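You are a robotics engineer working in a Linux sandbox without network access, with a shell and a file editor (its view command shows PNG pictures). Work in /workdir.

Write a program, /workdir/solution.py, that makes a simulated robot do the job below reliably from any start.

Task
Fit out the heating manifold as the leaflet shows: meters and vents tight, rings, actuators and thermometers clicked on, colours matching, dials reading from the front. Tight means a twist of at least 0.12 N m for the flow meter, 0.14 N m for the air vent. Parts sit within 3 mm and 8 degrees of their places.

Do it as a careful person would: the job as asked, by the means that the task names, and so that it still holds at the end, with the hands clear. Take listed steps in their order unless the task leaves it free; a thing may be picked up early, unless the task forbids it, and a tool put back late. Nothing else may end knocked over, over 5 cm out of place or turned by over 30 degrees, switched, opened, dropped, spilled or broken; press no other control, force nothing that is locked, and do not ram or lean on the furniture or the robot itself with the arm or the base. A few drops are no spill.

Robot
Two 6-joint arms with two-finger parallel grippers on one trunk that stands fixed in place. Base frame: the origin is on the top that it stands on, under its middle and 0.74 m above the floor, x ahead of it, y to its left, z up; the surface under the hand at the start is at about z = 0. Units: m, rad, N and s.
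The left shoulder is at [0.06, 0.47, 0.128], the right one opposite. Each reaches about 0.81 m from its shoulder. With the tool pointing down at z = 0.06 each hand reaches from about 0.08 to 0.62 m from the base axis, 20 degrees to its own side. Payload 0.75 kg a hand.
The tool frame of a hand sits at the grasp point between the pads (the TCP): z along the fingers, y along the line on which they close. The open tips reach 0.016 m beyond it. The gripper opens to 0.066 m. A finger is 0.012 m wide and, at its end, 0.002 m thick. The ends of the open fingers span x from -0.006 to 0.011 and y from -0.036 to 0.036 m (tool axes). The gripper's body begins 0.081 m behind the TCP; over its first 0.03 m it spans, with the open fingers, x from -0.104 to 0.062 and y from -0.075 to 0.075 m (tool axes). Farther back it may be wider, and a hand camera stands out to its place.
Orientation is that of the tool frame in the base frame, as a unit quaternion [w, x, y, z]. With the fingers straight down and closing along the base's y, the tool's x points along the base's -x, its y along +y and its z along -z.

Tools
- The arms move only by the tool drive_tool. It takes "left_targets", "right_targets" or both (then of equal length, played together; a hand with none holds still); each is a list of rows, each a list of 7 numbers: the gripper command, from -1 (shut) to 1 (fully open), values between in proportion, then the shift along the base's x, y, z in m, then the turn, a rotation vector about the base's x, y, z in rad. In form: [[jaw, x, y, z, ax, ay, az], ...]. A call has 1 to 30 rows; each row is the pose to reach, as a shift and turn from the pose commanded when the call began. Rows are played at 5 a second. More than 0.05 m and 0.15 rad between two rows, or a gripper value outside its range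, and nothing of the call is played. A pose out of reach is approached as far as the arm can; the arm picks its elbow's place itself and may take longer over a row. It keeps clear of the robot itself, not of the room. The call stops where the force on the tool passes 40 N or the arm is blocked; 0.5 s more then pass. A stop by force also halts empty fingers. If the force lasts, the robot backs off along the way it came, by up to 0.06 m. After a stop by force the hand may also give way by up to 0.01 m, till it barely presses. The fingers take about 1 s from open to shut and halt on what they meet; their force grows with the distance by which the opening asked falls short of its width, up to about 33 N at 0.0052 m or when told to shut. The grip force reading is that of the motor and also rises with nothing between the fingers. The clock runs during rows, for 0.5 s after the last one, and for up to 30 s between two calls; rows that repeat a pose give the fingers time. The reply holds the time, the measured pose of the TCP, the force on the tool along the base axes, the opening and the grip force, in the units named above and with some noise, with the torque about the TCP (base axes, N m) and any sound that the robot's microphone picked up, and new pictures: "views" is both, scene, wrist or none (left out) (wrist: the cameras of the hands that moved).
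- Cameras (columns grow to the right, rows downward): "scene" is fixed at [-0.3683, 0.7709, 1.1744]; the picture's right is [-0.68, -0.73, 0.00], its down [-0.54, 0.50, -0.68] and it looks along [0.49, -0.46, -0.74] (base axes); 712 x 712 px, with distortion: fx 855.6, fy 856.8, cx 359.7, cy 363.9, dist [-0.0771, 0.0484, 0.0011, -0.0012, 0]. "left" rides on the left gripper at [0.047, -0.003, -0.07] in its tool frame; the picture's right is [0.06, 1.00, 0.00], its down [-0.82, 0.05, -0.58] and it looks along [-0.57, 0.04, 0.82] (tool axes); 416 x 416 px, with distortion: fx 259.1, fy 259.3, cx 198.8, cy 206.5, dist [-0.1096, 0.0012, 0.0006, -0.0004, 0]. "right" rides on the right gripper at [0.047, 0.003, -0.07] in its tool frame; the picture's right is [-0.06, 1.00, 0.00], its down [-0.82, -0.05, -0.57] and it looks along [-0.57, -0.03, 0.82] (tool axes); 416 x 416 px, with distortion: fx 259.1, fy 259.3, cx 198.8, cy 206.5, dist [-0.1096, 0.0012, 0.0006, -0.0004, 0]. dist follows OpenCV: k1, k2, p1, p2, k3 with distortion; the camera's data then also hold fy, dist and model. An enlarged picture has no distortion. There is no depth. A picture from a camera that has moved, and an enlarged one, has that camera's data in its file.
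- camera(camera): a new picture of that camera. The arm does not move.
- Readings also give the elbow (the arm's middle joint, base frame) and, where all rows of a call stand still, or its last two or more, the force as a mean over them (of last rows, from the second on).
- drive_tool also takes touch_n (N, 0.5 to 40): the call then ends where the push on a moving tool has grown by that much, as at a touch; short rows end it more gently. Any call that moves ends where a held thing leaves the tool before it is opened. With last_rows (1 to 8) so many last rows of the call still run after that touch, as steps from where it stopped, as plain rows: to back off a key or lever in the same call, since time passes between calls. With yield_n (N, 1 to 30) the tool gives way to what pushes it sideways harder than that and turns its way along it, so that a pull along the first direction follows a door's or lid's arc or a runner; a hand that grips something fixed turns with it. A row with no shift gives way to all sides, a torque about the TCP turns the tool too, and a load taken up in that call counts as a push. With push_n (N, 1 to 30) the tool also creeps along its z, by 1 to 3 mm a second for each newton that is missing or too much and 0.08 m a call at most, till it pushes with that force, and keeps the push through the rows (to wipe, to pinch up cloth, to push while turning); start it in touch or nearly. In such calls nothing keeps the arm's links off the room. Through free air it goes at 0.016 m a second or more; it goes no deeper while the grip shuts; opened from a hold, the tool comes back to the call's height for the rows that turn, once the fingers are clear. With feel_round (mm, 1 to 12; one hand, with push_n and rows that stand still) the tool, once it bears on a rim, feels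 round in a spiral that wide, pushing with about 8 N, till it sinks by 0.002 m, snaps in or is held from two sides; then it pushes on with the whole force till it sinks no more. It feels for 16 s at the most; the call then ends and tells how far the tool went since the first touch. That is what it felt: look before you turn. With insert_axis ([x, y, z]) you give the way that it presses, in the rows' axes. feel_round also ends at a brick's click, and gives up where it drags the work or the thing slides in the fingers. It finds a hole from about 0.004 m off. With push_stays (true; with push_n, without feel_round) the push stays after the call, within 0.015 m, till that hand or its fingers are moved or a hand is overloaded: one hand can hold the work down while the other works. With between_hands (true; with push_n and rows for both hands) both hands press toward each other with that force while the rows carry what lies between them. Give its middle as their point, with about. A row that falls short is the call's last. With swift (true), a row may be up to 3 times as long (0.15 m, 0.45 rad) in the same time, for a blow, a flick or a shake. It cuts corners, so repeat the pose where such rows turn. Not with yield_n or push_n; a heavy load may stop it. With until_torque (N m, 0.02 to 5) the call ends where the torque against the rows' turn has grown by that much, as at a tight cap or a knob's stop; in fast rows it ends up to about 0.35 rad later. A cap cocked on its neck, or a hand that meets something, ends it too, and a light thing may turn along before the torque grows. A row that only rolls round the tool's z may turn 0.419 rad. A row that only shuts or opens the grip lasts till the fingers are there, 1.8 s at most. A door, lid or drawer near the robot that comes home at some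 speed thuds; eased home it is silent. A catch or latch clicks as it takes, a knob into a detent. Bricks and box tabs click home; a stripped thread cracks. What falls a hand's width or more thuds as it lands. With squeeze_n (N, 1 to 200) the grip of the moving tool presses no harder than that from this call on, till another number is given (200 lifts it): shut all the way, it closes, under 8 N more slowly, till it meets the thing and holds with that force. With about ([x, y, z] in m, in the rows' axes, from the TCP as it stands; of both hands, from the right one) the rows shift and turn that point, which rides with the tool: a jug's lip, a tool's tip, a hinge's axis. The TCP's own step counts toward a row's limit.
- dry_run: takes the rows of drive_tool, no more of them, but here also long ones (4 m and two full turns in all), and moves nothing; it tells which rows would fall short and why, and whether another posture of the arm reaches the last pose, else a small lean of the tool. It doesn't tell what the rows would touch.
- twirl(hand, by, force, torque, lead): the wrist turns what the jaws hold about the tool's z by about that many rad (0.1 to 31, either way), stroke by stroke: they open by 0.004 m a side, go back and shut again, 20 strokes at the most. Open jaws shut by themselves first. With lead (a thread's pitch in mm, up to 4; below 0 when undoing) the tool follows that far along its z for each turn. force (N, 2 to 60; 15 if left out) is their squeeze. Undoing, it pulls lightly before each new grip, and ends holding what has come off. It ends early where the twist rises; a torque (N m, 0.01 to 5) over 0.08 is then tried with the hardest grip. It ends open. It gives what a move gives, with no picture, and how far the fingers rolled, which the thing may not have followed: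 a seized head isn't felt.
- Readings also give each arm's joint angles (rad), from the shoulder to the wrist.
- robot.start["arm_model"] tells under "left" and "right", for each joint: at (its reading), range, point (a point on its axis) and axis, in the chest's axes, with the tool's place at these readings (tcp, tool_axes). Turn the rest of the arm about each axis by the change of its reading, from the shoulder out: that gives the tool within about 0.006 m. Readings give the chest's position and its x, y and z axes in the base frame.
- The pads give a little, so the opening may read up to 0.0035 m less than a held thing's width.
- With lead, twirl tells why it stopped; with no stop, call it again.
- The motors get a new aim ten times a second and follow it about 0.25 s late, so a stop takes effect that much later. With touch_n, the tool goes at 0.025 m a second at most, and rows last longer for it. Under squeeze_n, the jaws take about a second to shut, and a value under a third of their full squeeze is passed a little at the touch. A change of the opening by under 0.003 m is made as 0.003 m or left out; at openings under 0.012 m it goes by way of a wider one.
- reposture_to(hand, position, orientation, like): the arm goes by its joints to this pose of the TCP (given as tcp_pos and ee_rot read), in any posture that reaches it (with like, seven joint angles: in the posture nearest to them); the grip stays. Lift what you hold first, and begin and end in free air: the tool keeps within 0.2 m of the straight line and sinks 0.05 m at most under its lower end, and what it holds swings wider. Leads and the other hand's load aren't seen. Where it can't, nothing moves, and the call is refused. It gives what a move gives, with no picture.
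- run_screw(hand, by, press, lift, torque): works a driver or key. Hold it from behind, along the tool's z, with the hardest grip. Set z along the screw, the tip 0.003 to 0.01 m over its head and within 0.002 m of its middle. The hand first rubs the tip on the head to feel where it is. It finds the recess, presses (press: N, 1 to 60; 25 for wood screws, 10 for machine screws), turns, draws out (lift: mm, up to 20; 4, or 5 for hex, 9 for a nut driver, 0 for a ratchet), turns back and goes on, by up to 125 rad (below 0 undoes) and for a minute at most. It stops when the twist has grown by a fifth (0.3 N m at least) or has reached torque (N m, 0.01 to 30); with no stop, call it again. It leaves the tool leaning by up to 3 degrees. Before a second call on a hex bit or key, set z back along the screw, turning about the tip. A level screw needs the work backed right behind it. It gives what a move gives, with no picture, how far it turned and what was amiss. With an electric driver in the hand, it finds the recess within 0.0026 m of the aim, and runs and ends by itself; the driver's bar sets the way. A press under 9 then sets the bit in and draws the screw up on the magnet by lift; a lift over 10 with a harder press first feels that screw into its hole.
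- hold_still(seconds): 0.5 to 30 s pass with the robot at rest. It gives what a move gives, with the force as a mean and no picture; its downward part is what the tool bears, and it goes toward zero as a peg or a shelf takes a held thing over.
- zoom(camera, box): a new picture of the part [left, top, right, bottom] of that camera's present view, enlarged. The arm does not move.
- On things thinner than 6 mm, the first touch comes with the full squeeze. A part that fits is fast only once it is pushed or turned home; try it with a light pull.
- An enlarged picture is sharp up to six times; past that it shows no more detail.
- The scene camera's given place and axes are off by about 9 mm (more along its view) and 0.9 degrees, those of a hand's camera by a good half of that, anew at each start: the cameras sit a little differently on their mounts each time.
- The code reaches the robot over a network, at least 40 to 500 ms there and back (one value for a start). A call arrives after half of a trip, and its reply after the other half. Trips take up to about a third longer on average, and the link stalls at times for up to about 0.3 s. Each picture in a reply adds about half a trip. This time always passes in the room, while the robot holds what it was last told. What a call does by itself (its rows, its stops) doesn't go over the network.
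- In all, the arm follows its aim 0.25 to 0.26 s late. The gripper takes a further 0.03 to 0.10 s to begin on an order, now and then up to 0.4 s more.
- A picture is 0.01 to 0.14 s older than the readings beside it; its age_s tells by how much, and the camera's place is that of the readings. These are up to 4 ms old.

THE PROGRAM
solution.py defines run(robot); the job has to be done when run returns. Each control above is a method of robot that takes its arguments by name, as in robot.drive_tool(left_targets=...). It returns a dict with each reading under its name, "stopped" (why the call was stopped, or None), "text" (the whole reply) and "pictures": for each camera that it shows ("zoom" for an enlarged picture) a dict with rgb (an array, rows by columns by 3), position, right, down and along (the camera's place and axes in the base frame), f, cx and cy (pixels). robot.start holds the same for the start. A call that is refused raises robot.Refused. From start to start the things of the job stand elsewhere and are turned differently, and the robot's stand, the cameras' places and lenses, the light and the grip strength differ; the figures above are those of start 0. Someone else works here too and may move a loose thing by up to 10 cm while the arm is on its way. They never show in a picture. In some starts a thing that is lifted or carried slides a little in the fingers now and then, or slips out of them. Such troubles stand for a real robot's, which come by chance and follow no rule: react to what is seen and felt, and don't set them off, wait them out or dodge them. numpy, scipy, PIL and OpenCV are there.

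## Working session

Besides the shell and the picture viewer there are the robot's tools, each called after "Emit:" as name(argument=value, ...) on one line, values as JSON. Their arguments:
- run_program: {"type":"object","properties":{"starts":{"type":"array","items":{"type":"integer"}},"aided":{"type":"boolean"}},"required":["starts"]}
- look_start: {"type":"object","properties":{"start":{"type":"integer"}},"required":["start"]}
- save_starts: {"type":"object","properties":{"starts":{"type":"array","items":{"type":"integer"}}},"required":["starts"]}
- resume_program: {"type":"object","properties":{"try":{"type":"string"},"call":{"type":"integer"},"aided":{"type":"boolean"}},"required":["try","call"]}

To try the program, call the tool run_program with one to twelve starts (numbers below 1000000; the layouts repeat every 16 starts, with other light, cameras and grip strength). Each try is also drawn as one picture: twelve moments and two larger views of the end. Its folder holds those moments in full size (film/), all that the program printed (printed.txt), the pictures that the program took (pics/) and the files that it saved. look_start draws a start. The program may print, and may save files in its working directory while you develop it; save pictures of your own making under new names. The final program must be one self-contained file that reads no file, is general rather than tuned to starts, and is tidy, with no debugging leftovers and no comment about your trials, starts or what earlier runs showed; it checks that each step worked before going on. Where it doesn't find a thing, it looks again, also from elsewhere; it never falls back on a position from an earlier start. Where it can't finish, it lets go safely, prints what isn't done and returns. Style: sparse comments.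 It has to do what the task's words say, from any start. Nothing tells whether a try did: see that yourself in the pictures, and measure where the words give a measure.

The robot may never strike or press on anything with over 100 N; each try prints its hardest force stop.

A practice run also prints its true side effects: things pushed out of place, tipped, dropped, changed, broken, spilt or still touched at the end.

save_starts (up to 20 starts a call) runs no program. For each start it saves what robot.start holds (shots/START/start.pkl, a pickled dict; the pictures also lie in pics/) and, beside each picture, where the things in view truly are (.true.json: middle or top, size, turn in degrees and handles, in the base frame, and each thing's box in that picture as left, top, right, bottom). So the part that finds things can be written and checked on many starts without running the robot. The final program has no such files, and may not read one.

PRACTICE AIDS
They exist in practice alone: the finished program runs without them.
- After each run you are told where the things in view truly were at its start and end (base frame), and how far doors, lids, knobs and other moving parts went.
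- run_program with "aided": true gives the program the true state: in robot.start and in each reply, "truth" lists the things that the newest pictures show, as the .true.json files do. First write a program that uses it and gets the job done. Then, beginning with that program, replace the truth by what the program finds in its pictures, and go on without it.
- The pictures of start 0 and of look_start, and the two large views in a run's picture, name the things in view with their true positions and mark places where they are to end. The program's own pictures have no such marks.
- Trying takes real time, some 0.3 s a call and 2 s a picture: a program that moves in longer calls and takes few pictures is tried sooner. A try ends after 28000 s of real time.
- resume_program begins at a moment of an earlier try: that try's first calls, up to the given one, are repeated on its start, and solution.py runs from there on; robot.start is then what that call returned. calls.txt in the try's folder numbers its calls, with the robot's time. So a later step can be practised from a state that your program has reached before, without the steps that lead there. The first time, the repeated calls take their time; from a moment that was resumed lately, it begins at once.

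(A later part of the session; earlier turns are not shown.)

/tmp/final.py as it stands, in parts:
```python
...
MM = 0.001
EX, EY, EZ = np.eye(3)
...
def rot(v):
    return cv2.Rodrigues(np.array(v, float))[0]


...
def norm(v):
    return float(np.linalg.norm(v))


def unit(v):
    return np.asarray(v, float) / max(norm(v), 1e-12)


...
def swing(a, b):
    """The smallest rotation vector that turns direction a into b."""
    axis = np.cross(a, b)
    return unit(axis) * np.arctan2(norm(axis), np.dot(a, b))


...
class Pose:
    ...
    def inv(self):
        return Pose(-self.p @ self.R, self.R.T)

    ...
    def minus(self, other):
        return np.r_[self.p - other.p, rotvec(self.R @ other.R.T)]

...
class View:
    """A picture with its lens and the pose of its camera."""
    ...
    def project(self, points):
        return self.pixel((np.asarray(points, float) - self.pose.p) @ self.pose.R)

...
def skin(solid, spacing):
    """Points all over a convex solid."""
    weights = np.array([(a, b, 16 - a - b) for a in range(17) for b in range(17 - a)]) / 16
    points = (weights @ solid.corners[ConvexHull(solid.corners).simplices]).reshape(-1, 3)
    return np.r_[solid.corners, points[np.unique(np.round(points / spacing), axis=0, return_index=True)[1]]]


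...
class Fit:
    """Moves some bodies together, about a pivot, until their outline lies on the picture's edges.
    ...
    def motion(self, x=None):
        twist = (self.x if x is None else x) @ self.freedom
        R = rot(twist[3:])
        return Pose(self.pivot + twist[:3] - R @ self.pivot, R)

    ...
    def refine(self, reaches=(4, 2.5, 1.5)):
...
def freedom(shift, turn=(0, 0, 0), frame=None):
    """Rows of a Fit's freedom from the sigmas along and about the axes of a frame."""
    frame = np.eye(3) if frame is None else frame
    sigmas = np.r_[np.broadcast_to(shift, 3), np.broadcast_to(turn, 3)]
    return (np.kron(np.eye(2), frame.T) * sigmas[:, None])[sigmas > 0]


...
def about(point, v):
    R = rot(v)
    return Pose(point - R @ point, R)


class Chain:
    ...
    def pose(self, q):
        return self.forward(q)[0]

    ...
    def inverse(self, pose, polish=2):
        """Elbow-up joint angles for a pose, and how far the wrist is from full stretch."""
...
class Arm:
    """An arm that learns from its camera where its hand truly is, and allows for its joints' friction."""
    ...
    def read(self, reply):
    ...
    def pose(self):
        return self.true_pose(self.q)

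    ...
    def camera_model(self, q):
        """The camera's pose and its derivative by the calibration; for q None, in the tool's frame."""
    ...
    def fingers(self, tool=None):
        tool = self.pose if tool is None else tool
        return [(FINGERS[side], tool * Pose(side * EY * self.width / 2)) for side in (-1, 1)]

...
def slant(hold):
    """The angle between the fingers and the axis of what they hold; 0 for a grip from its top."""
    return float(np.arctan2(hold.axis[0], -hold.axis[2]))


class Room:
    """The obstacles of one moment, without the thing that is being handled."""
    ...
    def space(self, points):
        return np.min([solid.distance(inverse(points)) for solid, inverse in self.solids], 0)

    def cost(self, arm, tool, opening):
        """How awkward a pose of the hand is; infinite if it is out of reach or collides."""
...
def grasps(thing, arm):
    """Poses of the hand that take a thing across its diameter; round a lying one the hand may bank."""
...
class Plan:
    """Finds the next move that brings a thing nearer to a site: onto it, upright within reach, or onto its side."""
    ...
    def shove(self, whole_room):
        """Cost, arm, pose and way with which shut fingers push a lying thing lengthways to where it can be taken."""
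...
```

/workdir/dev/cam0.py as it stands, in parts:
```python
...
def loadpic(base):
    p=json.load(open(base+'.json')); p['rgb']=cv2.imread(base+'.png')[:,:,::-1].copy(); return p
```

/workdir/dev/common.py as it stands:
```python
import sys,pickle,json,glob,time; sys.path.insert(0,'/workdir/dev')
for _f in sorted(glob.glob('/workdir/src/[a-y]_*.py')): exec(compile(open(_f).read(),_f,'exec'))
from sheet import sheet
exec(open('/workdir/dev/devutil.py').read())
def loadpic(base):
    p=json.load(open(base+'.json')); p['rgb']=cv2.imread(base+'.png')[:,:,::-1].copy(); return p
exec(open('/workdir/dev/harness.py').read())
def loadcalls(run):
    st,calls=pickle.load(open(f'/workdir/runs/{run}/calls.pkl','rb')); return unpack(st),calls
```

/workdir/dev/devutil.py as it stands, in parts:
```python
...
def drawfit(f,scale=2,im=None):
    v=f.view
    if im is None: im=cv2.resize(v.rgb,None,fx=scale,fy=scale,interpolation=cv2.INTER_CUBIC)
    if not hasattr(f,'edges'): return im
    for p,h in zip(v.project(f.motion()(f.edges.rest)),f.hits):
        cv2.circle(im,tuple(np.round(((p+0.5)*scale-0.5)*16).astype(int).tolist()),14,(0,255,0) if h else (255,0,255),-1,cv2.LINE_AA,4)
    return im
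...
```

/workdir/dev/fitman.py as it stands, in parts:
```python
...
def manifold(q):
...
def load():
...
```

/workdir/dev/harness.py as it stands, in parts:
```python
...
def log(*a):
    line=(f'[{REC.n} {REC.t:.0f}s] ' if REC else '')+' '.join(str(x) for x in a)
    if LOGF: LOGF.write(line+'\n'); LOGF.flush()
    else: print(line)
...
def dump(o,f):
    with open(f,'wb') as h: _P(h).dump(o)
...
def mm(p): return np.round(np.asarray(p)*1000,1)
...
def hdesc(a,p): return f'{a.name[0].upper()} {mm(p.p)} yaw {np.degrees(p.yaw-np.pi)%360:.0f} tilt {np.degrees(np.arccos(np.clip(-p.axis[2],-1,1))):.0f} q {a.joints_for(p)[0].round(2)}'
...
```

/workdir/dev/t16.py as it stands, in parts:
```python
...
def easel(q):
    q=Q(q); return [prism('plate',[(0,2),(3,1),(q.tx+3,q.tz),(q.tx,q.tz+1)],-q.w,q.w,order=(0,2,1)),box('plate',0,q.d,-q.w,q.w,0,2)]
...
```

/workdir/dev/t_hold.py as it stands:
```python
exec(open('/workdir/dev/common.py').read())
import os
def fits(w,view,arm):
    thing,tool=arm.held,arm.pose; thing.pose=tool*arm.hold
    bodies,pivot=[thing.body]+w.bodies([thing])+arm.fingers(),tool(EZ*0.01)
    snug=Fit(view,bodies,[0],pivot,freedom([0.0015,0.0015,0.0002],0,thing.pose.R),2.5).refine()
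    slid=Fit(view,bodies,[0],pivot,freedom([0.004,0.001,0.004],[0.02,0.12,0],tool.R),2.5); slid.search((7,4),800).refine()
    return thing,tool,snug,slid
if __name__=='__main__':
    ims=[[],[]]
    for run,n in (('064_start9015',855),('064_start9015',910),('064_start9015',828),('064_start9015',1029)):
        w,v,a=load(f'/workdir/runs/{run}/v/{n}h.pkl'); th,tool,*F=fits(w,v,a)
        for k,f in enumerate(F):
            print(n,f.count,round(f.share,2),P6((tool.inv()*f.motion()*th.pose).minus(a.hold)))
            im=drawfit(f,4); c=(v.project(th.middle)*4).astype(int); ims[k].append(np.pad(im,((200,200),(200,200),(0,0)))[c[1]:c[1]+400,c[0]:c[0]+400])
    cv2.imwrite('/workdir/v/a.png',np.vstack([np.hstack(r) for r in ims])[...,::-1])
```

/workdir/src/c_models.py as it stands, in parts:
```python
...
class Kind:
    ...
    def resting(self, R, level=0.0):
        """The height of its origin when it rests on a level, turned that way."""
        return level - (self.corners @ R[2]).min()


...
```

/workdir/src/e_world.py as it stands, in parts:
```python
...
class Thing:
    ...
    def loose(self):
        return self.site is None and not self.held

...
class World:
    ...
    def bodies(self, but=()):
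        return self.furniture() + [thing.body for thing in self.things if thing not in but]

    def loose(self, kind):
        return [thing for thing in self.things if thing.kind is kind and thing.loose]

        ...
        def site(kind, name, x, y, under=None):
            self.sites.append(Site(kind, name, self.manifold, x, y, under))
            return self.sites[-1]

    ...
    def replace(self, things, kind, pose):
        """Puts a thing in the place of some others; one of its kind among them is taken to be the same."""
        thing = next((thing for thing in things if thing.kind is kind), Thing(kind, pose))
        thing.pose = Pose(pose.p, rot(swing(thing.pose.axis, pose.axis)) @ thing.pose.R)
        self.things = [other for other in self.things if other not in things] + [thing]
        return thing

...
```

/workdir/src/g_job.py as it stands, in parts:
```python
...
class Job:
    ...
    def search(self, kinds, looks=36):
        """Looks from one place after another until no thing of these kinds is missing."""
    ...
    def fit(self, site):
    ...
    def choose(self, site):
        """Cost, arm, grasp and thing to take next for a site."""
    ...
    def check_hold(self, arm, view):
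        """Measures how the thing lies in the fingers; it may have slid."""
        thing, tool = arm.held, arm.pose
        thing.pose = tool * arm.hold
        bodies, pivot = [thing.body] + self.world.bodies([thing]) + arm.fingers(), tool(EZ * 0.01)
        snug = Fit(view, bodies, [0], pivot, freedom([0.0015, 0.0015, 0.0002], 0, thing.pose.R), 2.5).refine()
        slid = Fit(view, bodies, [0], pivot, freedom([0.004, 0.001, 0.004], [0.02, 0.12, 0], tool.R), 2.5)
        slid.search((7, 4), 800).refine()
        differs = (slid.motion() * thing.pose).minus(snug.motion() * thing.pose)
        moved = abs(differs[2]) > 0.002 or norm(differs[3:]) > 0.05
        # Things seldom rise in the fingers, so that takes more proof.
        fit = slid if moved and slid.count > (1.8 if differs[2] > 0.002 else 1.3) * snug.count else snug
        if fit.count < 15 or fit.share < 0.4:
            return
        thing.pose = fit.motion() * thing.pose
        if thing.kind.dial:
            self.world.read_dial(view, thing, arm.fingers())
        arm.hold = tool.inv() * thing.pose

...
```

```bash
cd /workdir && cat > dev/t_hold4.py <<'EOF'
__name__='x'; exec(open('/workdir/dev/t_hold.py').read())
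ims=[[],[],[]]
for n in (956,972,1000,1013,1025,1049):
    w,v0,a=load('/workdir/runs/066_start9020/v/901h.pkl')
    v=View(loadpic(f'/workdir/runs/065_start9020/pics/{n}_left'))
    a.reading=v.given*a.mount.inv(); v.q=a.q=a.chain.inverse(a.reading)[0]; a.local=np.zeros(3); v.pose=a.camera_model(v.q)[0]; v.casts=v0.casts
    print(n,hdesc(a,a.pose), 'up in tool',(a.pose.R.T@EZ).round(3))
    # assume the collar was believed upright
    a.hold=Pose(a.hold.p,rot(swing(a.hold.axis,a.pose.R.T@EZ))@a.hold.R)
    th,tool,*F=fits(w,v,a)
    best=None
    for s in np.arange(-20,41,5):
        h=a.hold; hh=about(h(EZ*0.006),EY*np.radians(s))*h; p=tool*hh
        f=Fit(v,[(th.kind.solids,p)]+w.bodies([th])+a.fingers(),[0],p(EZ*0.006),freedom([0.003,0.001,0.002],[0.02,0.03,0],tool.R),2.5); f.search((7,4),600).refine()
        print('    ',s,f.count,round(f.share,2),'slant %.1f'%np.degrees(slant(tool.inv()*f.motion()*p)),mm((tool.inv()*f.motion()*p).p))
        if best is None or f.count>best.count: best=f
    for k,f in enumerate(F+[best]):
        if k<2: h=tool.inv()*f.motion()*th.pose; print('  ',f.count,round(f.share,2),'slant %.1f'%np.degrees(slant(h)),mm(h.p))
        im=drawfit(f,3); c=(v.project(th.middle)*3).astype(int); ims[k].append(np.pad(im,((150,150),(150,150),(0,0)))[c[1]:c[1]+300,c[0]:c[0]+300])
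cv2.imwrite('/workdir/v/a.png',np.vstack([np.hstack(r) for r in ims])[...,::-1])
EOF
python dev/t_hold4.py; sed -n '950,1040p' runs/065_start9020/calls.txt | awk '{printf "%s:%s:%s ",$1,$2,substr($4,1,3)}'
```

```text
956 L [ 329.1 -108.8  163.9] yaw 105 tilt 15 q [1.05 0.83 0.52 0.03 1.53 2.95] up in tool [ 0.261 -0.003 -0.965]
     -20 131 0.53 slant 30.8 [-1.3 -0.4 17.5]
     -15 146 0.64 slant 26.7 [-2.1 -0.1 19.2]
     -10 155 0.68 slant 25.8 [-2.2 -0.1 19.4]
     -5 141 0.6 slant 24.7 [-2.4 -0.  19.7]
     0 104 0.35 slant 9.0 [ 1.7  0.2 10.6]
     5 100 0.33 slant 6.6 [ 2.2 -0.  10.3]
     10 113 0.38 slant 3.4 [ 3.2 -0.4  9.1]
     15 87 0.31 slant 1.4 [ 1.3 -0.  12.1]
     20 92 0.32 slant -3.8 [ 3.4 -0.3  9.9]
     25 76 0.26 slant -9.3 [ 3.5 -0.3 10.6]
     30 74 0.26 slant -15.6 [ 2.5  0.1 12.5]
     35 73 0.29 slant -19.7 [ 2.8  0.1 12.3]
     40 77 0.33 slant -24.9 [ 2.   0.1 13.5]
   118 0.49 slant 15.1 [ 0.  -0.  19.1]
   119 0.4 slant 4.2 [ 3.4 -0.4  8.7]
972 L [ 324.5 -112.1  156.3] yaw 150 tilt 16 q [ 1.13  0.88  0.45 -0.18  1.58 -2.49] up in tool [ 0.27   0.007 -0.963]
     -20 102 0.34 slant 40.2 [ 1.9  0.1 10.6]
     -15 149 0.65 slant 23.5 [-1.9 -0.1 19.4]
     -10 151 0.66 slant 22.2 [-1.7 -0.1 19.4]
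     -5 149 0.65 slant 21.6 [-1.7 -0.  19.4]
     0 151 0.65 slant 21.1 [-1.5 -0.  19.2]
     5 107 0.37 slant 8.6 [ 2.   0.  10.1]
     10 84 0.3 slant 1.4 [ 2.2  0.  11.2]
     15 94 0.35 slant -0.9 [ 2.9 -0.6 10.2]
     20 97 0.36 slant -2.0 [ 2.9 -0.5 10.3]
     25 78 0.29 slant -8.0 [ 3.3 -0.5 10.6]
     30 62 0.22 slant -14.3 [ 3.4 -0.5 11. ]
     35 76 0.3 slant -20.1 [ 2.4  0.  12.6]
     40 79 0.34 slant -24.2 [ 2.5  0.  12.6]
   128 0.52 slant 15.6 [-0.3 -0.1 19. ]
   112 0.38 slant 8.7 [ 2.4 -0.   9.4]
1000 L [325.3 -60.1 157.5] yaw 180 tilt 12 q [ 1.1   0.73  0.71 -0.21  1.61 -1.99] up in tool [ 0.2   -0.003 -0.98 ]
     -20 111 0.41 slant 39.3 [ 5.   0.  14.2]
     -15 64 0.24 slant 35.1 [ 5.4 -0.1 13.8]
     -10 146 0.65 slant 12.3 [ 2.7 -0.1 24.2]
     -5 138 0.63 slant 11.7 [ 2.9 -0.1 24. ]
     0 146 0.66 slant 11.1 [ 3.1 -0.1 23.7]
     5 107 0.37 slant 5.4 [ 4.7  0.  14.7]
     10 68 0.26 slant 1.3 [ 4.3  0.1 16.7]
     15 76 0.29 slant -8.1 [ 5.3 -0.2 16.4]
     20 98 0.38 slant -11.6 [ 5.6 -0.1 16.2]
     25 104 0.4 slant -12.9 [ 6.  -0.4 15.4]
     30 87 0.33 slant -16.9 [ 6.1 -0.2 15.7]
     35 73 0.31 slant -23.7 [ 6.3 -0.2 15.6]
     40 76 0.34 slant -28.1 [ 6.4 -0.2 15.6]
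   86 0.37 slant 11.5 [ 4.7 -0.8 20.4]
   96 0.36 slant -12.4 [ 6.1 -0.5 15.2]
1013 L [332.4 -51.8 160.9] yaw 75 tilt 11 q [0.97 0.65 0.83 0.12 1.51 2.34] up in tool [ 0.198 -0.004 -0.98 ]
     -20 126 0.59 slant 28.7 [ 0.9 -0.3 21.9]
     -15 85 0.4 slant 25.0 [ 1.5 -0.2 22.6]
     -10 134 0.64 slant 12.5 [ 2.6 -0.1 24.2]
     -5 140 0.64 slant 11.6 [ 2.8 -0.1 24. ]
     0 143 0.64 slant 11.1 [ 2.9 -0.1 23.9]
     5 140 0.65 slant 10.6 [ 3.  -0.1 23.7]
     10 74 0.27 slant -3.6 [ 6.6 -1.1 13.2]
     15 94 0.35 slant -9.6 [ 7.1 -1.3 13.3]
     20 92 0.34 slant -10.7 [ 7.1 -1.2 13.4]
     25 95 0.36 slant -12.8 [ 6.6 -0.7 14.2]
     30 73 0.29 slant -16.6 [ 6.3 -0.5 14.9]
     35 64 0.26 slant -22.9 [ 6.2 -0.4 15.6]
     40 68 0.3 slant -28.6 [ 6.  -0.1 15.9]
   89 0.38 slant 11.4 [ 4.4 -0.9 20.3]
   105 0.38 slant -10.9 [ 7.2 -1.2 13.2]
1025 L [328.8 -53.2 155.4] yaw 105 tilt 11 q [1.01 0.6  0.95 0.03 1.4  2.9 ] up in tool [ 0.196  0.002 -0.981]
     -20 97 0.47 slant 28.1 [ 1.4 -0.2 20. ]
     -15 141 0.63 slant 19.7 [ 1.6 -0.  22.3]
     -10 158 0.7 slant 17.2 [ 1.5  0.1 22.8]
     -5 83 0.3 slant 10.7 [ 4.6  0.1 12.2]
     0 99 0.35 slant 7.7 [ 4.4 -0.  13.1]
     5 77 0.28 slant 2.8 [ 5.3 -0.5 12.7]
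     10 91 0.33 slant -3.8 [ 5.7 -0.8 13.2]
     15 109 0.39 slant -6.4 [ 5.7 -0.7 13.1]
     20 112 0.4 slant -7.6 [ 5.9 -0.8 12.8]
     25 100 0.36 slant -8.9 [ 5.8 -0.7 13.2]
     30 77 0.29 slant -18.2 [ 6.2 -0.4 13.6]
     35 70 0.3 slant -24.7 [ 5.3 -0.1 15.3]
     40 79 0.34 slant -28.6 [ 5.7  0.  14.6]
   81 0.33 slant 11.3 [ 3.7 -0.2 20.2]
   108 0.4 slant -6.6 [ 6.2 -0.9 12.3]
1049 L [330.7 -15.4 164.2] yaw 254 tilt 1 q [ 0.99  0.62  0.87 -0.02  1.63 -0.8 ] up in tool [-0.015  0.009 -1.   ]
     -20 73 0.34 slant 19.1 [-3.8 -0.1 19.3]
     -15 81 0.33 slant 9.4 [ 0.1 -0.3 15.9]
     -10 143 0.56 slant 1.1 [ 1.7 -0.1 16.9]
     -5 148 0.58 slant -0.1 [ 1.9 -0.  16.8]
     0 148 0.59 slant -0.6 [ 2.1 -0.  16.7]
     5 152 0.59 slant -1.0 [ 2.1 -0.  16.6]
     10 148 0.58 slant -1.7 [ 2.3 -0.1 16.5]
     15 85 0.34 slant -17.2 [ 1.   0.6 13.2]
     20 109 0.52 slant -19.0 [-2.   0.9 22.8]
     25 98 0.52 slant -26.8 [-0.2  1.  20.4]
     30 100 0.49 slant -29.6 [ 0.8  1.1 18.9]
     35 90 0.44 slant -33.2 [ 1.7  0.8 17.8]
     40 80 0.4 slant -37.2 [ 2.3  0.7 17.3]
   74 0.33 slant -0.9 [ 0.9  0.4 19.8]
   149 0.58 slant -0.6 [ 2.1 -0.1 16.6]
950:1248.3:dri 951:1249.5:dri 952:1251.2:dri 953:1253.2:dri 954:1254.1:rep 955:1260.0:dri 956:1265.1:dri 957:1265.2:cam 958:1265.4:cam 959:1267.2:dri 960:1268.2:dri 961:1269.8:dri 962:1270.8:dri 963:1272.9:dri 964:1274.1:dri 965:1275.7:dri 966:1277.7:dri 967:1278.6:rep 968:1281.0:dri 969:1281.1:cam 970:1281.2:cam 971:1283.0:dri 972:1284.0:dri 973:1285.6:dri 974:1286.7:dri 975:1288.5:dri 976:1289.8:dri 977:1291.4:dri 978:1292.4:dri 979:1293.9:dri 980:1294.0:cam 981:1294.2:cam 982:1300.9:dri 983:1301.0:cam 984:1302.9:dri 985:1304.1:dri 986:1305.2:dri 987:1306.2:dri 988:1307.2:dri 989:1308.3:dri 990:1309.5:dri 991:1315.4:dri 992:1315.5:cam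 993:1315.7:cam 994:1317.5:dri 995:1318.6:dri 996:1320.4:dri 997:1321.7:dri 998:1323.5:dri 999:1324.5:dri 1000:1326.0:dri 1001:1327.0:dri 1002:1328.4:dri 1003:1328.5:cam 1004:1328.7:cam 1005:1335.2:dri 1006:1336.7:dri 1007:1340.8:dri 1008:1340.9:cam 1009:1341.0:cam 1010:1342.9:dri 1011:1344.1:dri 1012:1345.2:dri 1013:1346.4:dri 1014:1350.2:dri 1015:1350.3:cam 1016:1350.5:cam 1017:1352.2:dri 1018:1353.2:dri 1019:1354.3:dri 1020:1355.3:dri 1021:1357.0:dri 1022:1358.0:dri 1023:1359.0:dri 1024:1360.3:dri 1025:1361.9:dri 1026:1363.6:dri 1027:1366.2:dri 1028:1367.2:dri 1029:1368.7:dri 1030:1368.8:cam 1031:1375.8:dri 1032:1375.9:cam 1033:1376.1:cam 1034:1378.1:dri 1035:1379.4:dri 1036:1380.4:dri 1037:1381.6:dri 1038:1385.5:dri 1039:1385.6:cam 1040:1387.3:dri 
```

View /workdir/v/a.png

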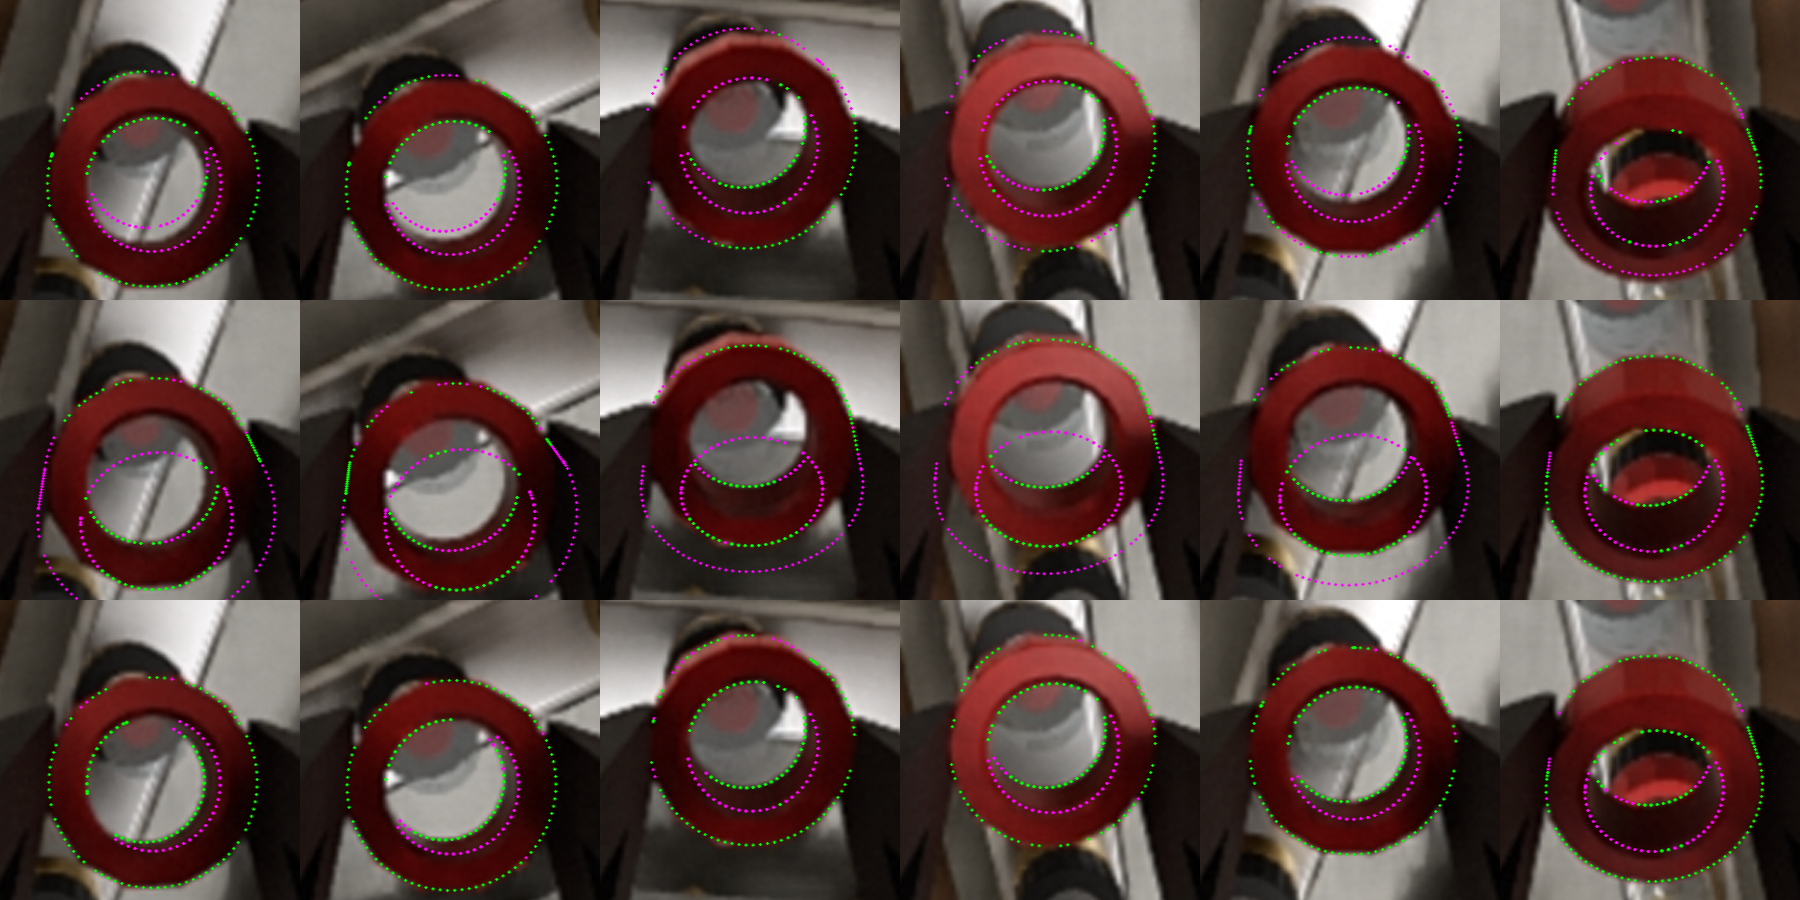

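```bash
cd /workdir && cat > dev/t_hold5.py <<'EOF'
__name__='x'; exec(open('/workdir/dev/t_hold.py').read())
def cases():
    for n in (956,972,1000,1013,1025,1049):
        w,v0,a=load('/workdir/runs/066_start9020/v/901h.pkl')
        v=View(loadpic(f'/workdir/runs/065_start9020/pics/{n}_left'))
        a.reading=v.given*a.mount.inv(); v.q=a.q=a.chain.inverse(a.reading)[0]; a.local=np.zeros(3); v.pose=a.camera_model(v.q)[0]; v.casts=v0.casts
        if n==1049: a.hold=Pose([0.0025,0,0.0195],rot(swing(a.hold.axis,a.pose.R.T@EZ))@a.hold.R)
        yield f'9020/{n}',w,v,a
    for f in sorted(sum([glob.glob(f'/workdir/runs/{r}_*/v/*h.pkl') for r in ('047','048','060','064','066')],[])):
        try: w,v,a=load(f)
        except Exception as e: continue
        yield f[14:],w,v,a
rows=[]; part=int(sys.argv[1])
for k,(name,w,view,arm) in enumerate(cases()):
    if k%2!=part: continue
    thing,tool=arm.held,arm.pose; thing.pose=tool*arm.hold
    bodies,pivot=[thing.body]+w.bodies([thing])+arm.fingers(),tool(EZ*0.01)
    snug=Fit(view,bodies,[0],pivot,freedom([0.0015,0.0015,0.0002],0,thing.pose.R),2.5).refine()
    play=freedom([0.004,0.001,0.004],[0.02,0.12,0],tool.R)
    t=time.time()
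    F=[Fit(view,bodies,[0],pivot,play,2.5).search((7,4),800).refine()]
    for sunk,turn in itertools.product((0,1),(-3,-1.5,0,1.5,3)):
        f=Fit(view,bodies,[0],pivot,play,2.5); f.x[[2,4]]=sunk,turn; F.append(f.refine())
    out=[]
    for f in [snug]+F:
        d=(f.motion()*thing.pose).minus(snug.motion()*thing.pose)
        out.append((f.count,f.share,d[2]*1000,np.degrees(norm(d[3:])),*P6((tool.inv()*f.motion()*thing.pose).minus(arm.hold))))
    rows.append((name,thing.kind.name.split()[-1],np.array(out),time.time()-t))
pickle.dump(rows,open(f'/workdir/dev/holds5_{part}.pkl','wb'))
EOF
(python dev/t_hold5.py 0 & python dev/t_hold5.py 1; wait); python - <<'EOF'
import pickle,numpy as np
np.set_printoptions(suppress=True,linewidth=200,precision=2)
rows=sorted(sum([pickle.load(open(f'/workdir/dev/holds5_{k}.pkl','rb')) for k in (0,1)],[]),key=lambda r:r[0])
print(len(rows),np.mean([r[3] for r in rows]))
for name,kind,o,t in rows:
    s=o[:,0]*o[:,1]; k=1+s[1:].argmax(); moved=abs(o[k,2])>2 or o[k,3]>2.9
    if moved and (s[k]>1.4*s[0] or o[k,0]>1.25*o[0,0]) or name.startswith('9020'):
        print(name,kind,'snug %d/%.2f'%tuple(o[0,:2]),'search %d/%.2f'%tuple(o[1,:2]),'best#%d %d/%.2f'%(k,*o[k,:2]),'ratio %.2f score %.2f'%(o[k,0]/max(o[0,0],1),s[k]/max(s[0],1)),'dz %.1f turn %.1f'%tuple(o[k,2:4]),o[k,4:])
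EOF
```

```text
680 0.37598559926537906
047_start1297/v/945h.pkl ring snug 147/0.53 search 175/0.60 best#6 185/0.64 ratio 1.26 score 1.52 dz 0.7 turn 7.5 [ 1.6  0.3 -0.5 -0.1  7.5  0. ]
047_start1299/v/836h.pkl collar snug 150/0.60 search 188/0.71 best#11 212/0.82 ratio 1.41 score 1.92 dz 1.4 turn 3.8 [ 1.5  0.1 -1.6 -0.   3.8 -0. ]
047_start1305/v/909h.pkl collar snug 137/0.52 search 183/0.66 best#1 183/0.66 ratio 1.34 score 1.69 dz 3.3 turn 2.2 [ 2.3  0.  -4.  -1.4  1.7 -0. ]
047_start1308/v/980h.pkl collar snug 132/0.50 search 174/0.63 best#4 179/0.64 ratio 1.36 score 1.76 dz 2.1 turn 0.5 [ 0.4  0.  -2.3  0.3 -0.4 -0. ]
047_start1315/v/681h.pkl vent snug 82/0.46 search 136/0.77 best#1 136/0.77 ratio 1.66 score 2.77 dz -0.1 turn 3.5 [-0.   2.6 -0.  -3.5 -0.2  0. ]
047_start2005/v/1166h.pkl actuator snug 115/0.35 search 295/0.95 best#1 295/0.95 ratio 2.57 score 6.92 dz -4.0 turn 0.6 [ 0.3  0.5  4.2 -0.1  0.6 -0. ]
048_start1314/v/1063h.pkl actuator snug 112/0.24 search 174/0.41 best#4 199/0.44 ratio 1.78 score 3.23 dz -0.0 turn 3.8 [-1.2  0.4  1.5 -0.8 -3.7 -0. ]
048_start1319/v/902h.pkl collar snug 126/0.48 search 157/0.55 best#4 158/0.56 ratio 1.25 score 1.46 dz 3.2 turn 1.9 [ 1.7 -0.  -3.7  1.4  1.3  0. ]
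048_start1323/v/818h.pkl collar snug 126/0.48 search 193/0.70 best#1 193/0.70 ratio 1.53 score 2.22 dz 2.9 turn 0.7 [ 0.6  0.5 -3.2 -0.1 -0.7 -0. ]
048_start1324/v/1290h.pkl actuator snug 144/0.45 search 290/0.93 best#10 300/0.95 ratio 2.08 score 4.37 dz -2.5 turn 0.6 [-0.2  0.6  2.9 -0.5  0.2  0. ]
048_start1324/v/132h.pkl meter snug 125/0.58 search 165/0.78 best#4 177/0.82 ratio 1.42 score 2.02 dz -3.3 turn 0.4 [-0.8  0.2  3.4 -0.1 -0.4 -0. ]
048_start1325/v/994h.pkl ring snug 123/0.43 search 211/0.73 best#9 213/0.73 ratio 1.73 score 2.98 dz -2.0 turn 11.3 [ -2.2  -0.2   2.1   4.2 -10.6   0. ]
060_start8022/v/516h.pkl vent snug 124/0.57 search 146/0.68 best#9 151/0.71 ratio 1.22 score 1.52 dz -2.2 turn 0.4 [0.7 0.2 2.4 0.4 0.  0. ]
064_start9015/v/1009h.pkl collar snug 99/0.42 search 139/0.60 best#9 164/0.72 ratio 1.66 score 2.84 dz -1.3 turn 5.8 [-0.5  0.3  1.5  0.7  5.8  0. ]
064_start9015/v/217h.pkl meter snug 111/0.78 search 135/0.89 best#3 139/0.88 ratio 1.25 score 1.42 dz 2.8 turn 1.0 [ 1.4 -0.4 -2.6  0.3 -0.9 -0. ]
064_start9015/v/855h.pkl collar snug 127/0.53 search 168/0.65 best#3 169/0.67 ratio 1.33 score 1.69 dz 3.6 turn 0.5 [ 2.3  0.7 -4.2  0.3  0.3 -0. ]
064_start9015/v/875h.pkl collar snug 99/0.35 search 110/0.45 best#11 173/0.74 ratio 1.75 score 3.64 dz -0.8 turn 19.0 [ 1.7 -0.4  0.6 -0.5 18.9  0. ]
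064_start9015/v/886h.pkl collar snug 143/0.52 search 175/0.65 best#1 175/0.65 ratio 1.22 score 1.54 dz 1.5 turn 4.9 [ 0.9 -0.4 -1.8  0.5  4.9  0. ]
064_start9015/v/910h.pkl collar snug 107/0.50 search 152/0.68 best#2 155/0.70 ratio 1.45 score 2.03 dz 3.5 turn 1.2 [ 2.1 -1.  -4.1 -0.7  0.9  0. ]
066_start9020/v/1018h.pkl ring snug 149/0.50 search 200/0.70 best#9 215/0.74 ratio 1.44 score 2.15 dz -3.2 turn 1.4 [-1.2 -0.1  3.5  0.2 -1.4 -0. ]
066_start9020/v/593h.pkl vent snug 20/0.11 search 149/0.86 best#1 149/0.86 ratio 7.45 score 58.69 dz -13.6 turn 0.5 [ 0.9 -0.  13.6  0.2 -0.4 -0. ]
066_start9020/v/923h.pkl collar snug 129/0.52 search 166/0.65 best#1 166/0.65 ratio 1.29 score 1.62 dz 3.3 turn 1.8 [ 1.2 -0.7 -3.7 -1.1  1.5 -0. ]
9020/1000 collar snug 88/0.37 search 95/0.36 best#9 150/0.65 ratio 1.70 score 3.03 dz -3.8 turn 0.3 [-0.  -0.1  4.  -0.1  0.3 -0. ]
9020/1013 collar snug 86/0.37 search 103/0.38 best#3 149/0.66 ratio 1.73 score 3.12 dz -4.2 turn 0.5 [-0.4 -0.1  4.3  0.5 -0.   0. ]
9020/1025 collar snug 100/0.40 search 110/0.39 best#9 156/0.68 ratio 1.56 score 2.62 dz -3.0 turn 5.1 [-1.4  0.1  2.8 -0.6 -5.   0. ]
9020/1049 collar snug 100/0.41 search 147/0.58 best#4 151/0.59 ratio 1.51 score 2.17 dz 2.7 turn 0.8 [-0.4 -0.1 -2.9 -0.8 -0.3 -0. ]
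9020/956 collar snug 96/0.39 search 117/0.38 best#3 147/0.66 ratio 1.53 score 2.61 dz -0.7 turn 14.6 [ -5.2  -0.1  -0.6   0.7 -14.6   0. ]
9020/972 collar snug 94/0.38 search 98/0.35 best#3 156/0.67 ratio 1.66 score 2.90 dz -0.6 turn 10.2 [ -4.7  -0.   -0.5  -0.2 -10.2  -0. ]
```

```bash
cd /workdir && python - <<'EOF'
p='src/g_job.py'; s=open(p).read()
old="""        slid = Fit(view, bodies, [0], pivot, freedom([0.004, 0.001, 0.004], [0.02, 0.12, 0], tool.R), 2.5)
        slid.search((7, 4), 800).refine()
"""
new="""        play = freedom([0.004, 0.001, 0.004], [0.02, 0.12, 0], tool.R)
        fits = [Fit(view, bodies, [0], pivot, play, 2.5).search((7, 4), 800)]
        for sunk, turned in itertools.product((0, 1), (-3, -1.5, 0, 1.5, 3)):
            fits.append(Fit(view, bodies, [0], pivot, play, 2.5))
            fits[-1].x[[2, 4]] = sunk, turned
        slid = max((fit.refine() for fit in fits), key=lambda fit: fit.count * fit.share)
"""
assert old in s; open(p,'w').write(s.replace(old,new))
EOF
grep -n "=====" runs/066_start9020/log.txt | tail -8; cat exp/corner.py; cat > dev/t_gap.py <<'EOF'
exec(open('/workdir/dev/common.py').read())
import re
def ck(run,name):
    for l in open(f'/workdir/runs/{run}/log.txt'):
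        if '=====' in l and name in l: return load(f"/workdir/runs/{run}/ck_{int(l[1:].split()[0])}.pkl")
Arm.permits=lambda *a: True
def place(job,kind,p,yaw,tilt,level=0):
    w=job.world; th=w.loose(kind)[0]; R=w.manifold.R@rot(EZ*yaw)@rot(EY*tilt)
    mid=w.manifold(np.r_[p,0]*MM); th.pose=Pose(mid-R[:,2]*kind.height/2,R); th.pose.p[2]=kind.resting(R,level); return th
if __name__=='__main__':
    job=ck('066_start9020','orange actuator'); w=job.world; site=[s for s in w.sites if 'orange actuator' in s.name][0]
    print('easel',mm(w.manifold.inv()(w.easel.p)),w.easel.yaw-w.manifold.yaw)
    for yaw in (-98,-90,-82):
        th=place(job,site.kind,(93.5,-149),np.radians(yaw),np.pi/2)
        plan=Plan(w,job.arms,th,site); t=time.time()
        g=sorted((plan.room.cost(a,tool,plan.opening),hdesc(a,tool)) for a in job.arms for tool in grasps(th,a))
        print(yaw,'space',mm(plan.room.space(th.pose(th.kind.corners)).min()),g[0],'choose',job.choose(site)[0],'shove',plan.shove(Room(w))[0],time.time()-t)
        for L in (0.04,0.08):
            way=L*unit(th.pose.axis*(1,1,0)); swept=np.concatenate([th.pose(th.kind.corners)+way*k/4 for k in range(1,5)])
            print('   swept',mm(plan.room.space(swept).min()))
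EOF
python dev/t_gap.py
```

```text
471:[1004 1326s] ===== adapter ring for orange real 1072
491:[1032 1361s] ===== adapter ring for purple real 1101
512:[1057 1393s] ===== yellow actuator on its valve real 1126
534:[1083 1426s] ===== green actuator on its valve real 1155
553:[1104 1456s] ===== orange actuator on its valve real 1179
586:[1141 1512s] ===== purple actuator on its valve real 1222
617:[1175 1558s] ===== red thermometer on the supply bar real 1256
638:[1199 1593s] ===== blue thermometer on the return bar real 1284
def corner(job):
    job.prepare(); w=job.world; rng=np.random.default_rng(int(job.arms[0].reading.p[0]*1e6))
    def get(site,upright):
        site.mishaps,w.shunned,w.letdowns=0,[],[]
        for k in range(14):
            a=job.active
            if a.held and (not upright or abs(slant(a.hold))<0.5): return True
            site.mishaps+=not (job.attempt(job.deliver,site,True) if a.held else job.attempt(job.fetch,site))
            if site.mishaps>5: break
        return bool(job.active.held)
    def topple(site):
        a=job.active; t=a.held; room=Room(w,t); k=t.kind
        for _ in range(20000):
            p=a.shoulder*(1,1,0)+rot(EZ*rng.uniform(-1.7,1.7))@(rng.uniform(0.12,0.45),0,0.003)
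            s=room.space(np.array([p,p+EX*0.001,p+EY*0.001]))
            if not k.width/2-0.004<s[0]<k.width/2+0.003 or p[0]>w.manifold.p[0]+0.04 or p[0]<0.1: continue
            along=unit([-(s[2]-s[0]),s[1]-s[0],0])*rng.choice([-1,1])
            for z in (0.004,0.012,0.02):
                for yaw in (0,np.pi):
                    tool=hand_pose(p,heading(along)+yaw,0.8*(1 if yaw else -1)); R=(tool*a.hold).R
                    tool=Pose(np.r_[(p-along*k.height*0.3)[:2],k.resting(R)+z],R)*a.hold.inv()
                    if room.cost(a,tool,k.width+PLAY)<8 and room.space((tool*a.hold)(k.corners)).min()>0.001 and a.permits(tool,k.width+PLAY):
                        job.travel(a,tool.moved(EZ*0.03)); a.follow([tool],0.01); log('DROP',tdesc(Thing(k,a.pose*a.hold)))
                        a.grip(k.width+PLAY); a.grip(k.width+PLAY); t.pose=a.pose*a.hold; w.lose(t); a.held=None
                        a.follow([a.pose.moved(EZ*0.06)],0.015); return
        raise Mishap('no corner')
    sites=[s for s in w.sites if 'actuator' in s.name]; sites=sites[:3]+[w.sites[0],w.sites[4]]
    for site in sites:
        if get(site,True) and job.attempt(topple,site):
            others=[t for t in w.loose(site.kind)]; loose=World.loose
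            World.loose=lambda w,kind: [x for x in loose(w,kind) if x not in others]
            ok=get(site,False); World.loose=loose
            log('done' if ok else 'NOT DONE',site.name); SUMMARY.append('ok' if ok else 'FAIL')
        for k in range(3):
            if job.active.held: job.attempt(job.deliver,site,True)
    job.attempt(job.park,job.active)
def run(robot): devrun(robot,corner)
easel [117.2  62.5   0. ] 0.008426326421872462
-98 space 2.2 (np.float64(8.995767185983386), 'R [ 377.7 -252.8   28.7] yaw 62 tilt 52 q [ 0.32  0.43  1.98  1.17  0.96 -1.8 ]') choose 19.712249861497106 shove inf 3.230375051498413
   swept 2.2
   swept 2.2
-90 space 2.2 (inf, 'L [ 370.8 -249.3   32. ] yaw 103 tilt 40 q [ 1.27  1.29  0.23 -0.69  1.88  2.88]') choose inf shove inf 3.0265755653381348
   swept 2.2
   swept 2.2
-82 space 2.2 (np.float64(5.267036095969607), 'R [ 380.1 -256.2   26.4] yaw 277 tilt 40 q [0.38 0.4  1.92 0.9  0.88 1.21]') choose 16.767558236154123 shove inf 3.3799266815185547
   swept 2.2
   swept 2.2
```

```bash
cd /workdir && for f in $(grep -l "DROP" runs/*/log.txt); do echo "$f drops $(grep -c DROP $f) notdone $(grep -c 'NOT DONE' $f)"; done | awk '{print}' | tail -50; grep -h "SHOVE.*impossible" runs/0[3-6]*/log.txt | sed 's/^\[[^]]*\] //' | awk '{print $2,$3,$4,$5,$6,$7,$8,$9}' | uniq | head -60
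```

```text
runs/029_start18/log.txt drops 5 notdone 4
runs/029_start19/log.txt drops 13 notdone 7
runs/029_start20/log.txt drops 11 notdone 5
runs/029_start22/log.txt drops 6 notdone 4
runs/029_start23/log.txt drops 7 notdone 7
runs/029_start25/log.txt drops 14 notdone 4
runs/029_start26/log.txt drops 12 notdone 6
runs/029_start27/log.txt drops 7 notdone 2
runs/029_start28/log.txt drops 11 notdone 6
runs/029_start30/log.txt drops 9 notdone 4
runs/029_start31/log.txt drops 6 notdone 14
runs/039_start1216/log.txt drops 8 notdone 3
runs/039_start1218/log.txt drops 10 notdone 2
runs/039_start1219/log.txt drops 7 notdone 1
runs/039_start1222/log.txt drops 6 notdone 6
runs/039_start1223/log.txt drops 11 notdone 2
runs/039_start1224/log.txt drops 9 notdone 1
runs/039_start1225/log.txt drops 12 notdone 1
runs/039_start1226/log.txt drops 12 notdone 0
runs/039_start1227/log.txt drops 11 notdone 2
runs/039_start1228/log.txt drops 7 notdone 2
runs/039_start1230/log.txt drops 8 notdone 1
runs/039_start1231/log.txt drops 11 notdone 2
runs/040_start1232/log.txt drops 5 notdone 0
runs/040_start1234/log.txt drops 5 notdone 1
runs/040_start1236/log.txt drops 5 notdone 0
runs/040_start1238/log.txt drops 5 notdone 1
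runs/040_start1240/log.txt drops 5 notdone 1
runs/040_start1242/log.txt drops 5 notdone 1
runs/040_start1245/log.txt drops 5 notdone 0
runs/040_start1247/log.txt drops 5 notdone 0
air vent@[307.5 257. 13.8] tilt 90 impossible 
air vent@[307.4 257.3 13.9] tilt 90 impossible 
air vent@[199.9 549.9 14. ] tilt 90 impossible
air vent@[199.5 550.3 13.9] tilt 90 impossible 
```

```bash
cd /workdir && cat > dev/t_gap2.py <<'EOF'
__name__='x'; exec(open('/workdir/dev/t_gap.py').read())
for f in sys.argv[2:]: exec(open(f).read())
part=int(sys.argv[1]); rng=np.random.default_rng(part)
runs=sorted(glob.glob('/workdir/runs/048_start*'))[part::2][:6]
res=[]
for run in runs:
    run=run.split('/')[-1]
    for name,tilts in (('flow meter for green',[94]),('air vent on the return',[90]),('lock collar for green',[0]),('adapter ring for green',[0]),('orange actuator',[90,0]),('blue thermometer',[52,180])):
        try: job=ck(run,name); w=job.world; site=[s for s in w.sites if name in s.name][0]; kind=site.kind
        except Exception as e: print(run,name,e); continue
        keep=w.loose(kind)[0]; w.things=[t for t in w.things if t is keep or not (t.loose and t.kind is kind)]
        room=Room(w,keep); n=0
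        for _ in range(6000):
            p=rng.uniform((-150,-230),(150,260)); tilt=np.radians(rng.choice(tilts)); yaw=rng.uniform(0,2*np.pi)
            if abs(p[0])<60 and -165<p[1]<205: continue
            on=-97<p[0]<77 and -180<p[1]<210
            th=place(job,kind,p,yaw,tilt,0.004*on); pts=np.concatenate([th.pose(skin(s,0.006)) for s in kind.solids if len(s.corners)>4 and np.ptp(s.corners[:,2])>0]) if 0 else th.pose(kind.corners)
            pts=pts[pts[:,2]>0.0045*on]
            sp=room.space(np.r_[pts,[th.middle]]).min()
            hi=room.space(pts[pts[:,2]>0.008]).min() if (pts[:,2]>0.008).any() else sp
            if sp<-0.0003 or hi>0.012: continue
            t=time.time(); c=job.choose(site)[0]; s=np.inf if c<np.inf else Plan(w,job.arms,th,site).shove(Room(w))[0]
            zone='gap' if p[0]>60 and -165<p[1]<205 else 'front' if p[0]<-60 else 'ends'
            res.append((run,name.split()[1],zone,p.round(0),round(np.degrees(tilt)),round(np.degrees(yaw)),c,s,time.time()-t)); n+=1
            if n==8: break
pickle.dump(res,open(f'/workdir/dev/gap_{part}.pkl','wb'))
EOF
cat > dev/t_gap3.py <<'EOF'
import pickle,numpy as np,collections,sys
res=sum([pickle.load(open(f'/workdir/dev/gap_{k}.pkl','rb')) for k in (0,1)],[])
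T=collections.defaultdict(lambda:[0,0,0])
for r in res: T[r[2],r[1],r[4]][0 if r[6]<np.inf else 1 if r[7]<np.inf else 2]+=1
for k in sorted(T): print(k,'grasp/shove/none',T[k])
print(np.sum(list(T.values()),0),'max time',max(r[8] for r in res))
if len(sys.argv)>1:
    for r in res:
        if r[6]==r[7]==np.inf: print(r[:6])
EOF
time (python dev/t_gap2.py 0 & python dev/t_gap2.py 1; wait); python dev/t_gap3.py
```

```text
Still running in the background as job /tmp/bash_jobs.1000/187f60f87501 (pid 7154).
```

```bash
cd /workdir && cat /tmp/bash_jobs.1000/187f60f87501/std*
```

```text
real	10m55.120s
user	20m49.710s
sys	0m0.427s
('ends', 'actuator', 0) grasp/shove/none [16, 0, 1]
('ends', 'actuator', 90) grasp/shove/none [16, 3, 0]
('ends', 'collar', 0) grasp/shove/none [21, 0, 3]
('ends', 'meter', 94) grasp/shove/none [9, 8, 5]
('ends', 'ring', 0) grasp/shove/none [18, 0, 4]
('ends', 'thermometer', 52) grasp/shove/none [11, 0, 0]
('ends', 'thermometer', 180) grasp/shove/none [0, 0, 11]
('ends', 'vent', 90) grasp/shove/none [17, 6, 7]
('front', 'actuator', 0) grasp/shove/none [9, 0, 0]
('front', 'actuator', 90) grasp/shove/none [29, 2, 3]
('front', 'collar', 0) grasp/shove/none [46, 0, 4]
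('front', 'meter', 94) grasp/shove/none [37, 4, 3]
('front', 'ring', 0) grasp/shove/none [38, 0, 3]
('front', 'thermometer', 52) grasp/shove/none [24, 0, 4]
('front', 'thermometer', 180) grasp/shove/none [0, 0, 24]
('front', 'vent', 90) grasp/shove/none [39, 2, 2]
('gap', 'actuator', 0) grasp/shove/none [8, 0, 0]
('gap', 'actuator', 90) grasp/shove/none [4, 0, 5]
('gap', 'collar', 0) grasp/shove/none [7, 0, 15]
('gap', 'meter', 94) grasp/shove/none [11, 4, 15]
('gap', 'ring', 0) grasp/shove/none [17, 0, 16]
('gap', 'thermometer', 52) grasp/shove/none [4, 0, 4]
('gap', 'thermometer', 180) grasp/shove/none [0, 0, 14]
('gap', 'vent', 90) grasp/shove/none [4, 2, 17]
[385  31 160] max time 12.328004360198975
```

```bash
cd /workdir && grep -h "found.*thermometer" runs/0[23]9_*/log.txt | sed -E 's/.*tilt ([0-9]+).*/\1/' | sort -n | uniq -c | tr '\n' ';'; echo; for f in runs/039*/log.txt; do grep -E "DROP|NOT DONE|done" $f | grep -A1 DROP | grep -v '^--' | paste - - | sed -E 's/\[[0-9]+ [0-9]+s\] //g' | sed "s|^|${f:14:4} |"; done | grep -E "NOT DONE|thermo" | cut -c1-170; cat > /tmp/t.py <<'EOF'
__name__='x'; exec(open('/workdir/dev/t_gap.py').read())
job=ck('066_start9020','blue thermometer'); w=job.world; site=w.sites[-1]
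for tilt in (52,90,180):
    th=place(job,site.kind,(-100,300),0.5,np.radians(tilt)); c=job.choose(site); print(tilt,c[0],c[0]<np.inf and hdesc(c[1],c[2]))
EOF
python /tmp/t.py
```

```text
     54 0;      1 44;      5 52;      6 90;      1 176;     35 180;
1216 DROP orange actuator@[342.9   1.6 153.1] tilt 0 14 20	NOT DONE orange actuator on its valve
1218 DROP green actuator@[ 292.2 -262.6  130.6] tilt 81 10 31	NOT DONE green actuator on its valve
1218 DROP blue thermometer@[346.4 277.4 150.3] tilt 0 5 13	done blue thermometer on the return bar
1223 DROP yellow actuator@[ 242.8 -299.3  110. ] tilt 0 8 21	NOT DONE yellow actuator on its valve
1223 DROP green actuator@[ 318.1 -300.1  112.9] tilt 0 7 21	NOT DONE green actuator on its valve
1223 DROP red thermometer@[355.4 169.4 108.7] tilt 0 7 11	done red thermometer on the supply bar
1224 DROP blue thermometer@[281.  398.6  58.6] tilt 0 2 13	done blue thermometer on the return bar
1225 DROP blue thermometer@[333.4 192.7 151.2] tilt 0 6 13	done blue thermometer on the return bar
1226 DROP red thermometer@[371.8 203.4 108. ] tilt 0 7 12	done red thermometer on the supply bar
1227 DROP yellow actuator@[270.6  67.6 108.2] tilt 1 13 17	NOT DONE yellow actuator on its valve
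1227 DROP red thermometer@[310.  375.   47.9] tilt 0 2 12	done red thermometer on the supply bar
1230 DROP green actuator@[ 326.6 -129.8  149.7] tilt 0 10 17	NOT DONE green actuator on its valve
1230 DROP red thermometer@[343.6  78.8 112.2] tilt 0 9 11	done red thermometer on the supply bar
1231 DROP red thermometer@[349.6 301.8 109.4] tilt 1 6 12	NOT DONE red thermometer on the supply bar
52 2.824773003016181 L [207.9 224.7  31.6] yaw 15 tilt 16 q [ 0.68 -0.12  2.47  0.37  0.74  0.74]
90 31.10201323460396 L [201.5 220.   27.9] yaw 208 tilt 0 q [ 0.92 -0.07  2.39 -0.03  0.81 -1.69]
180 inf False
```

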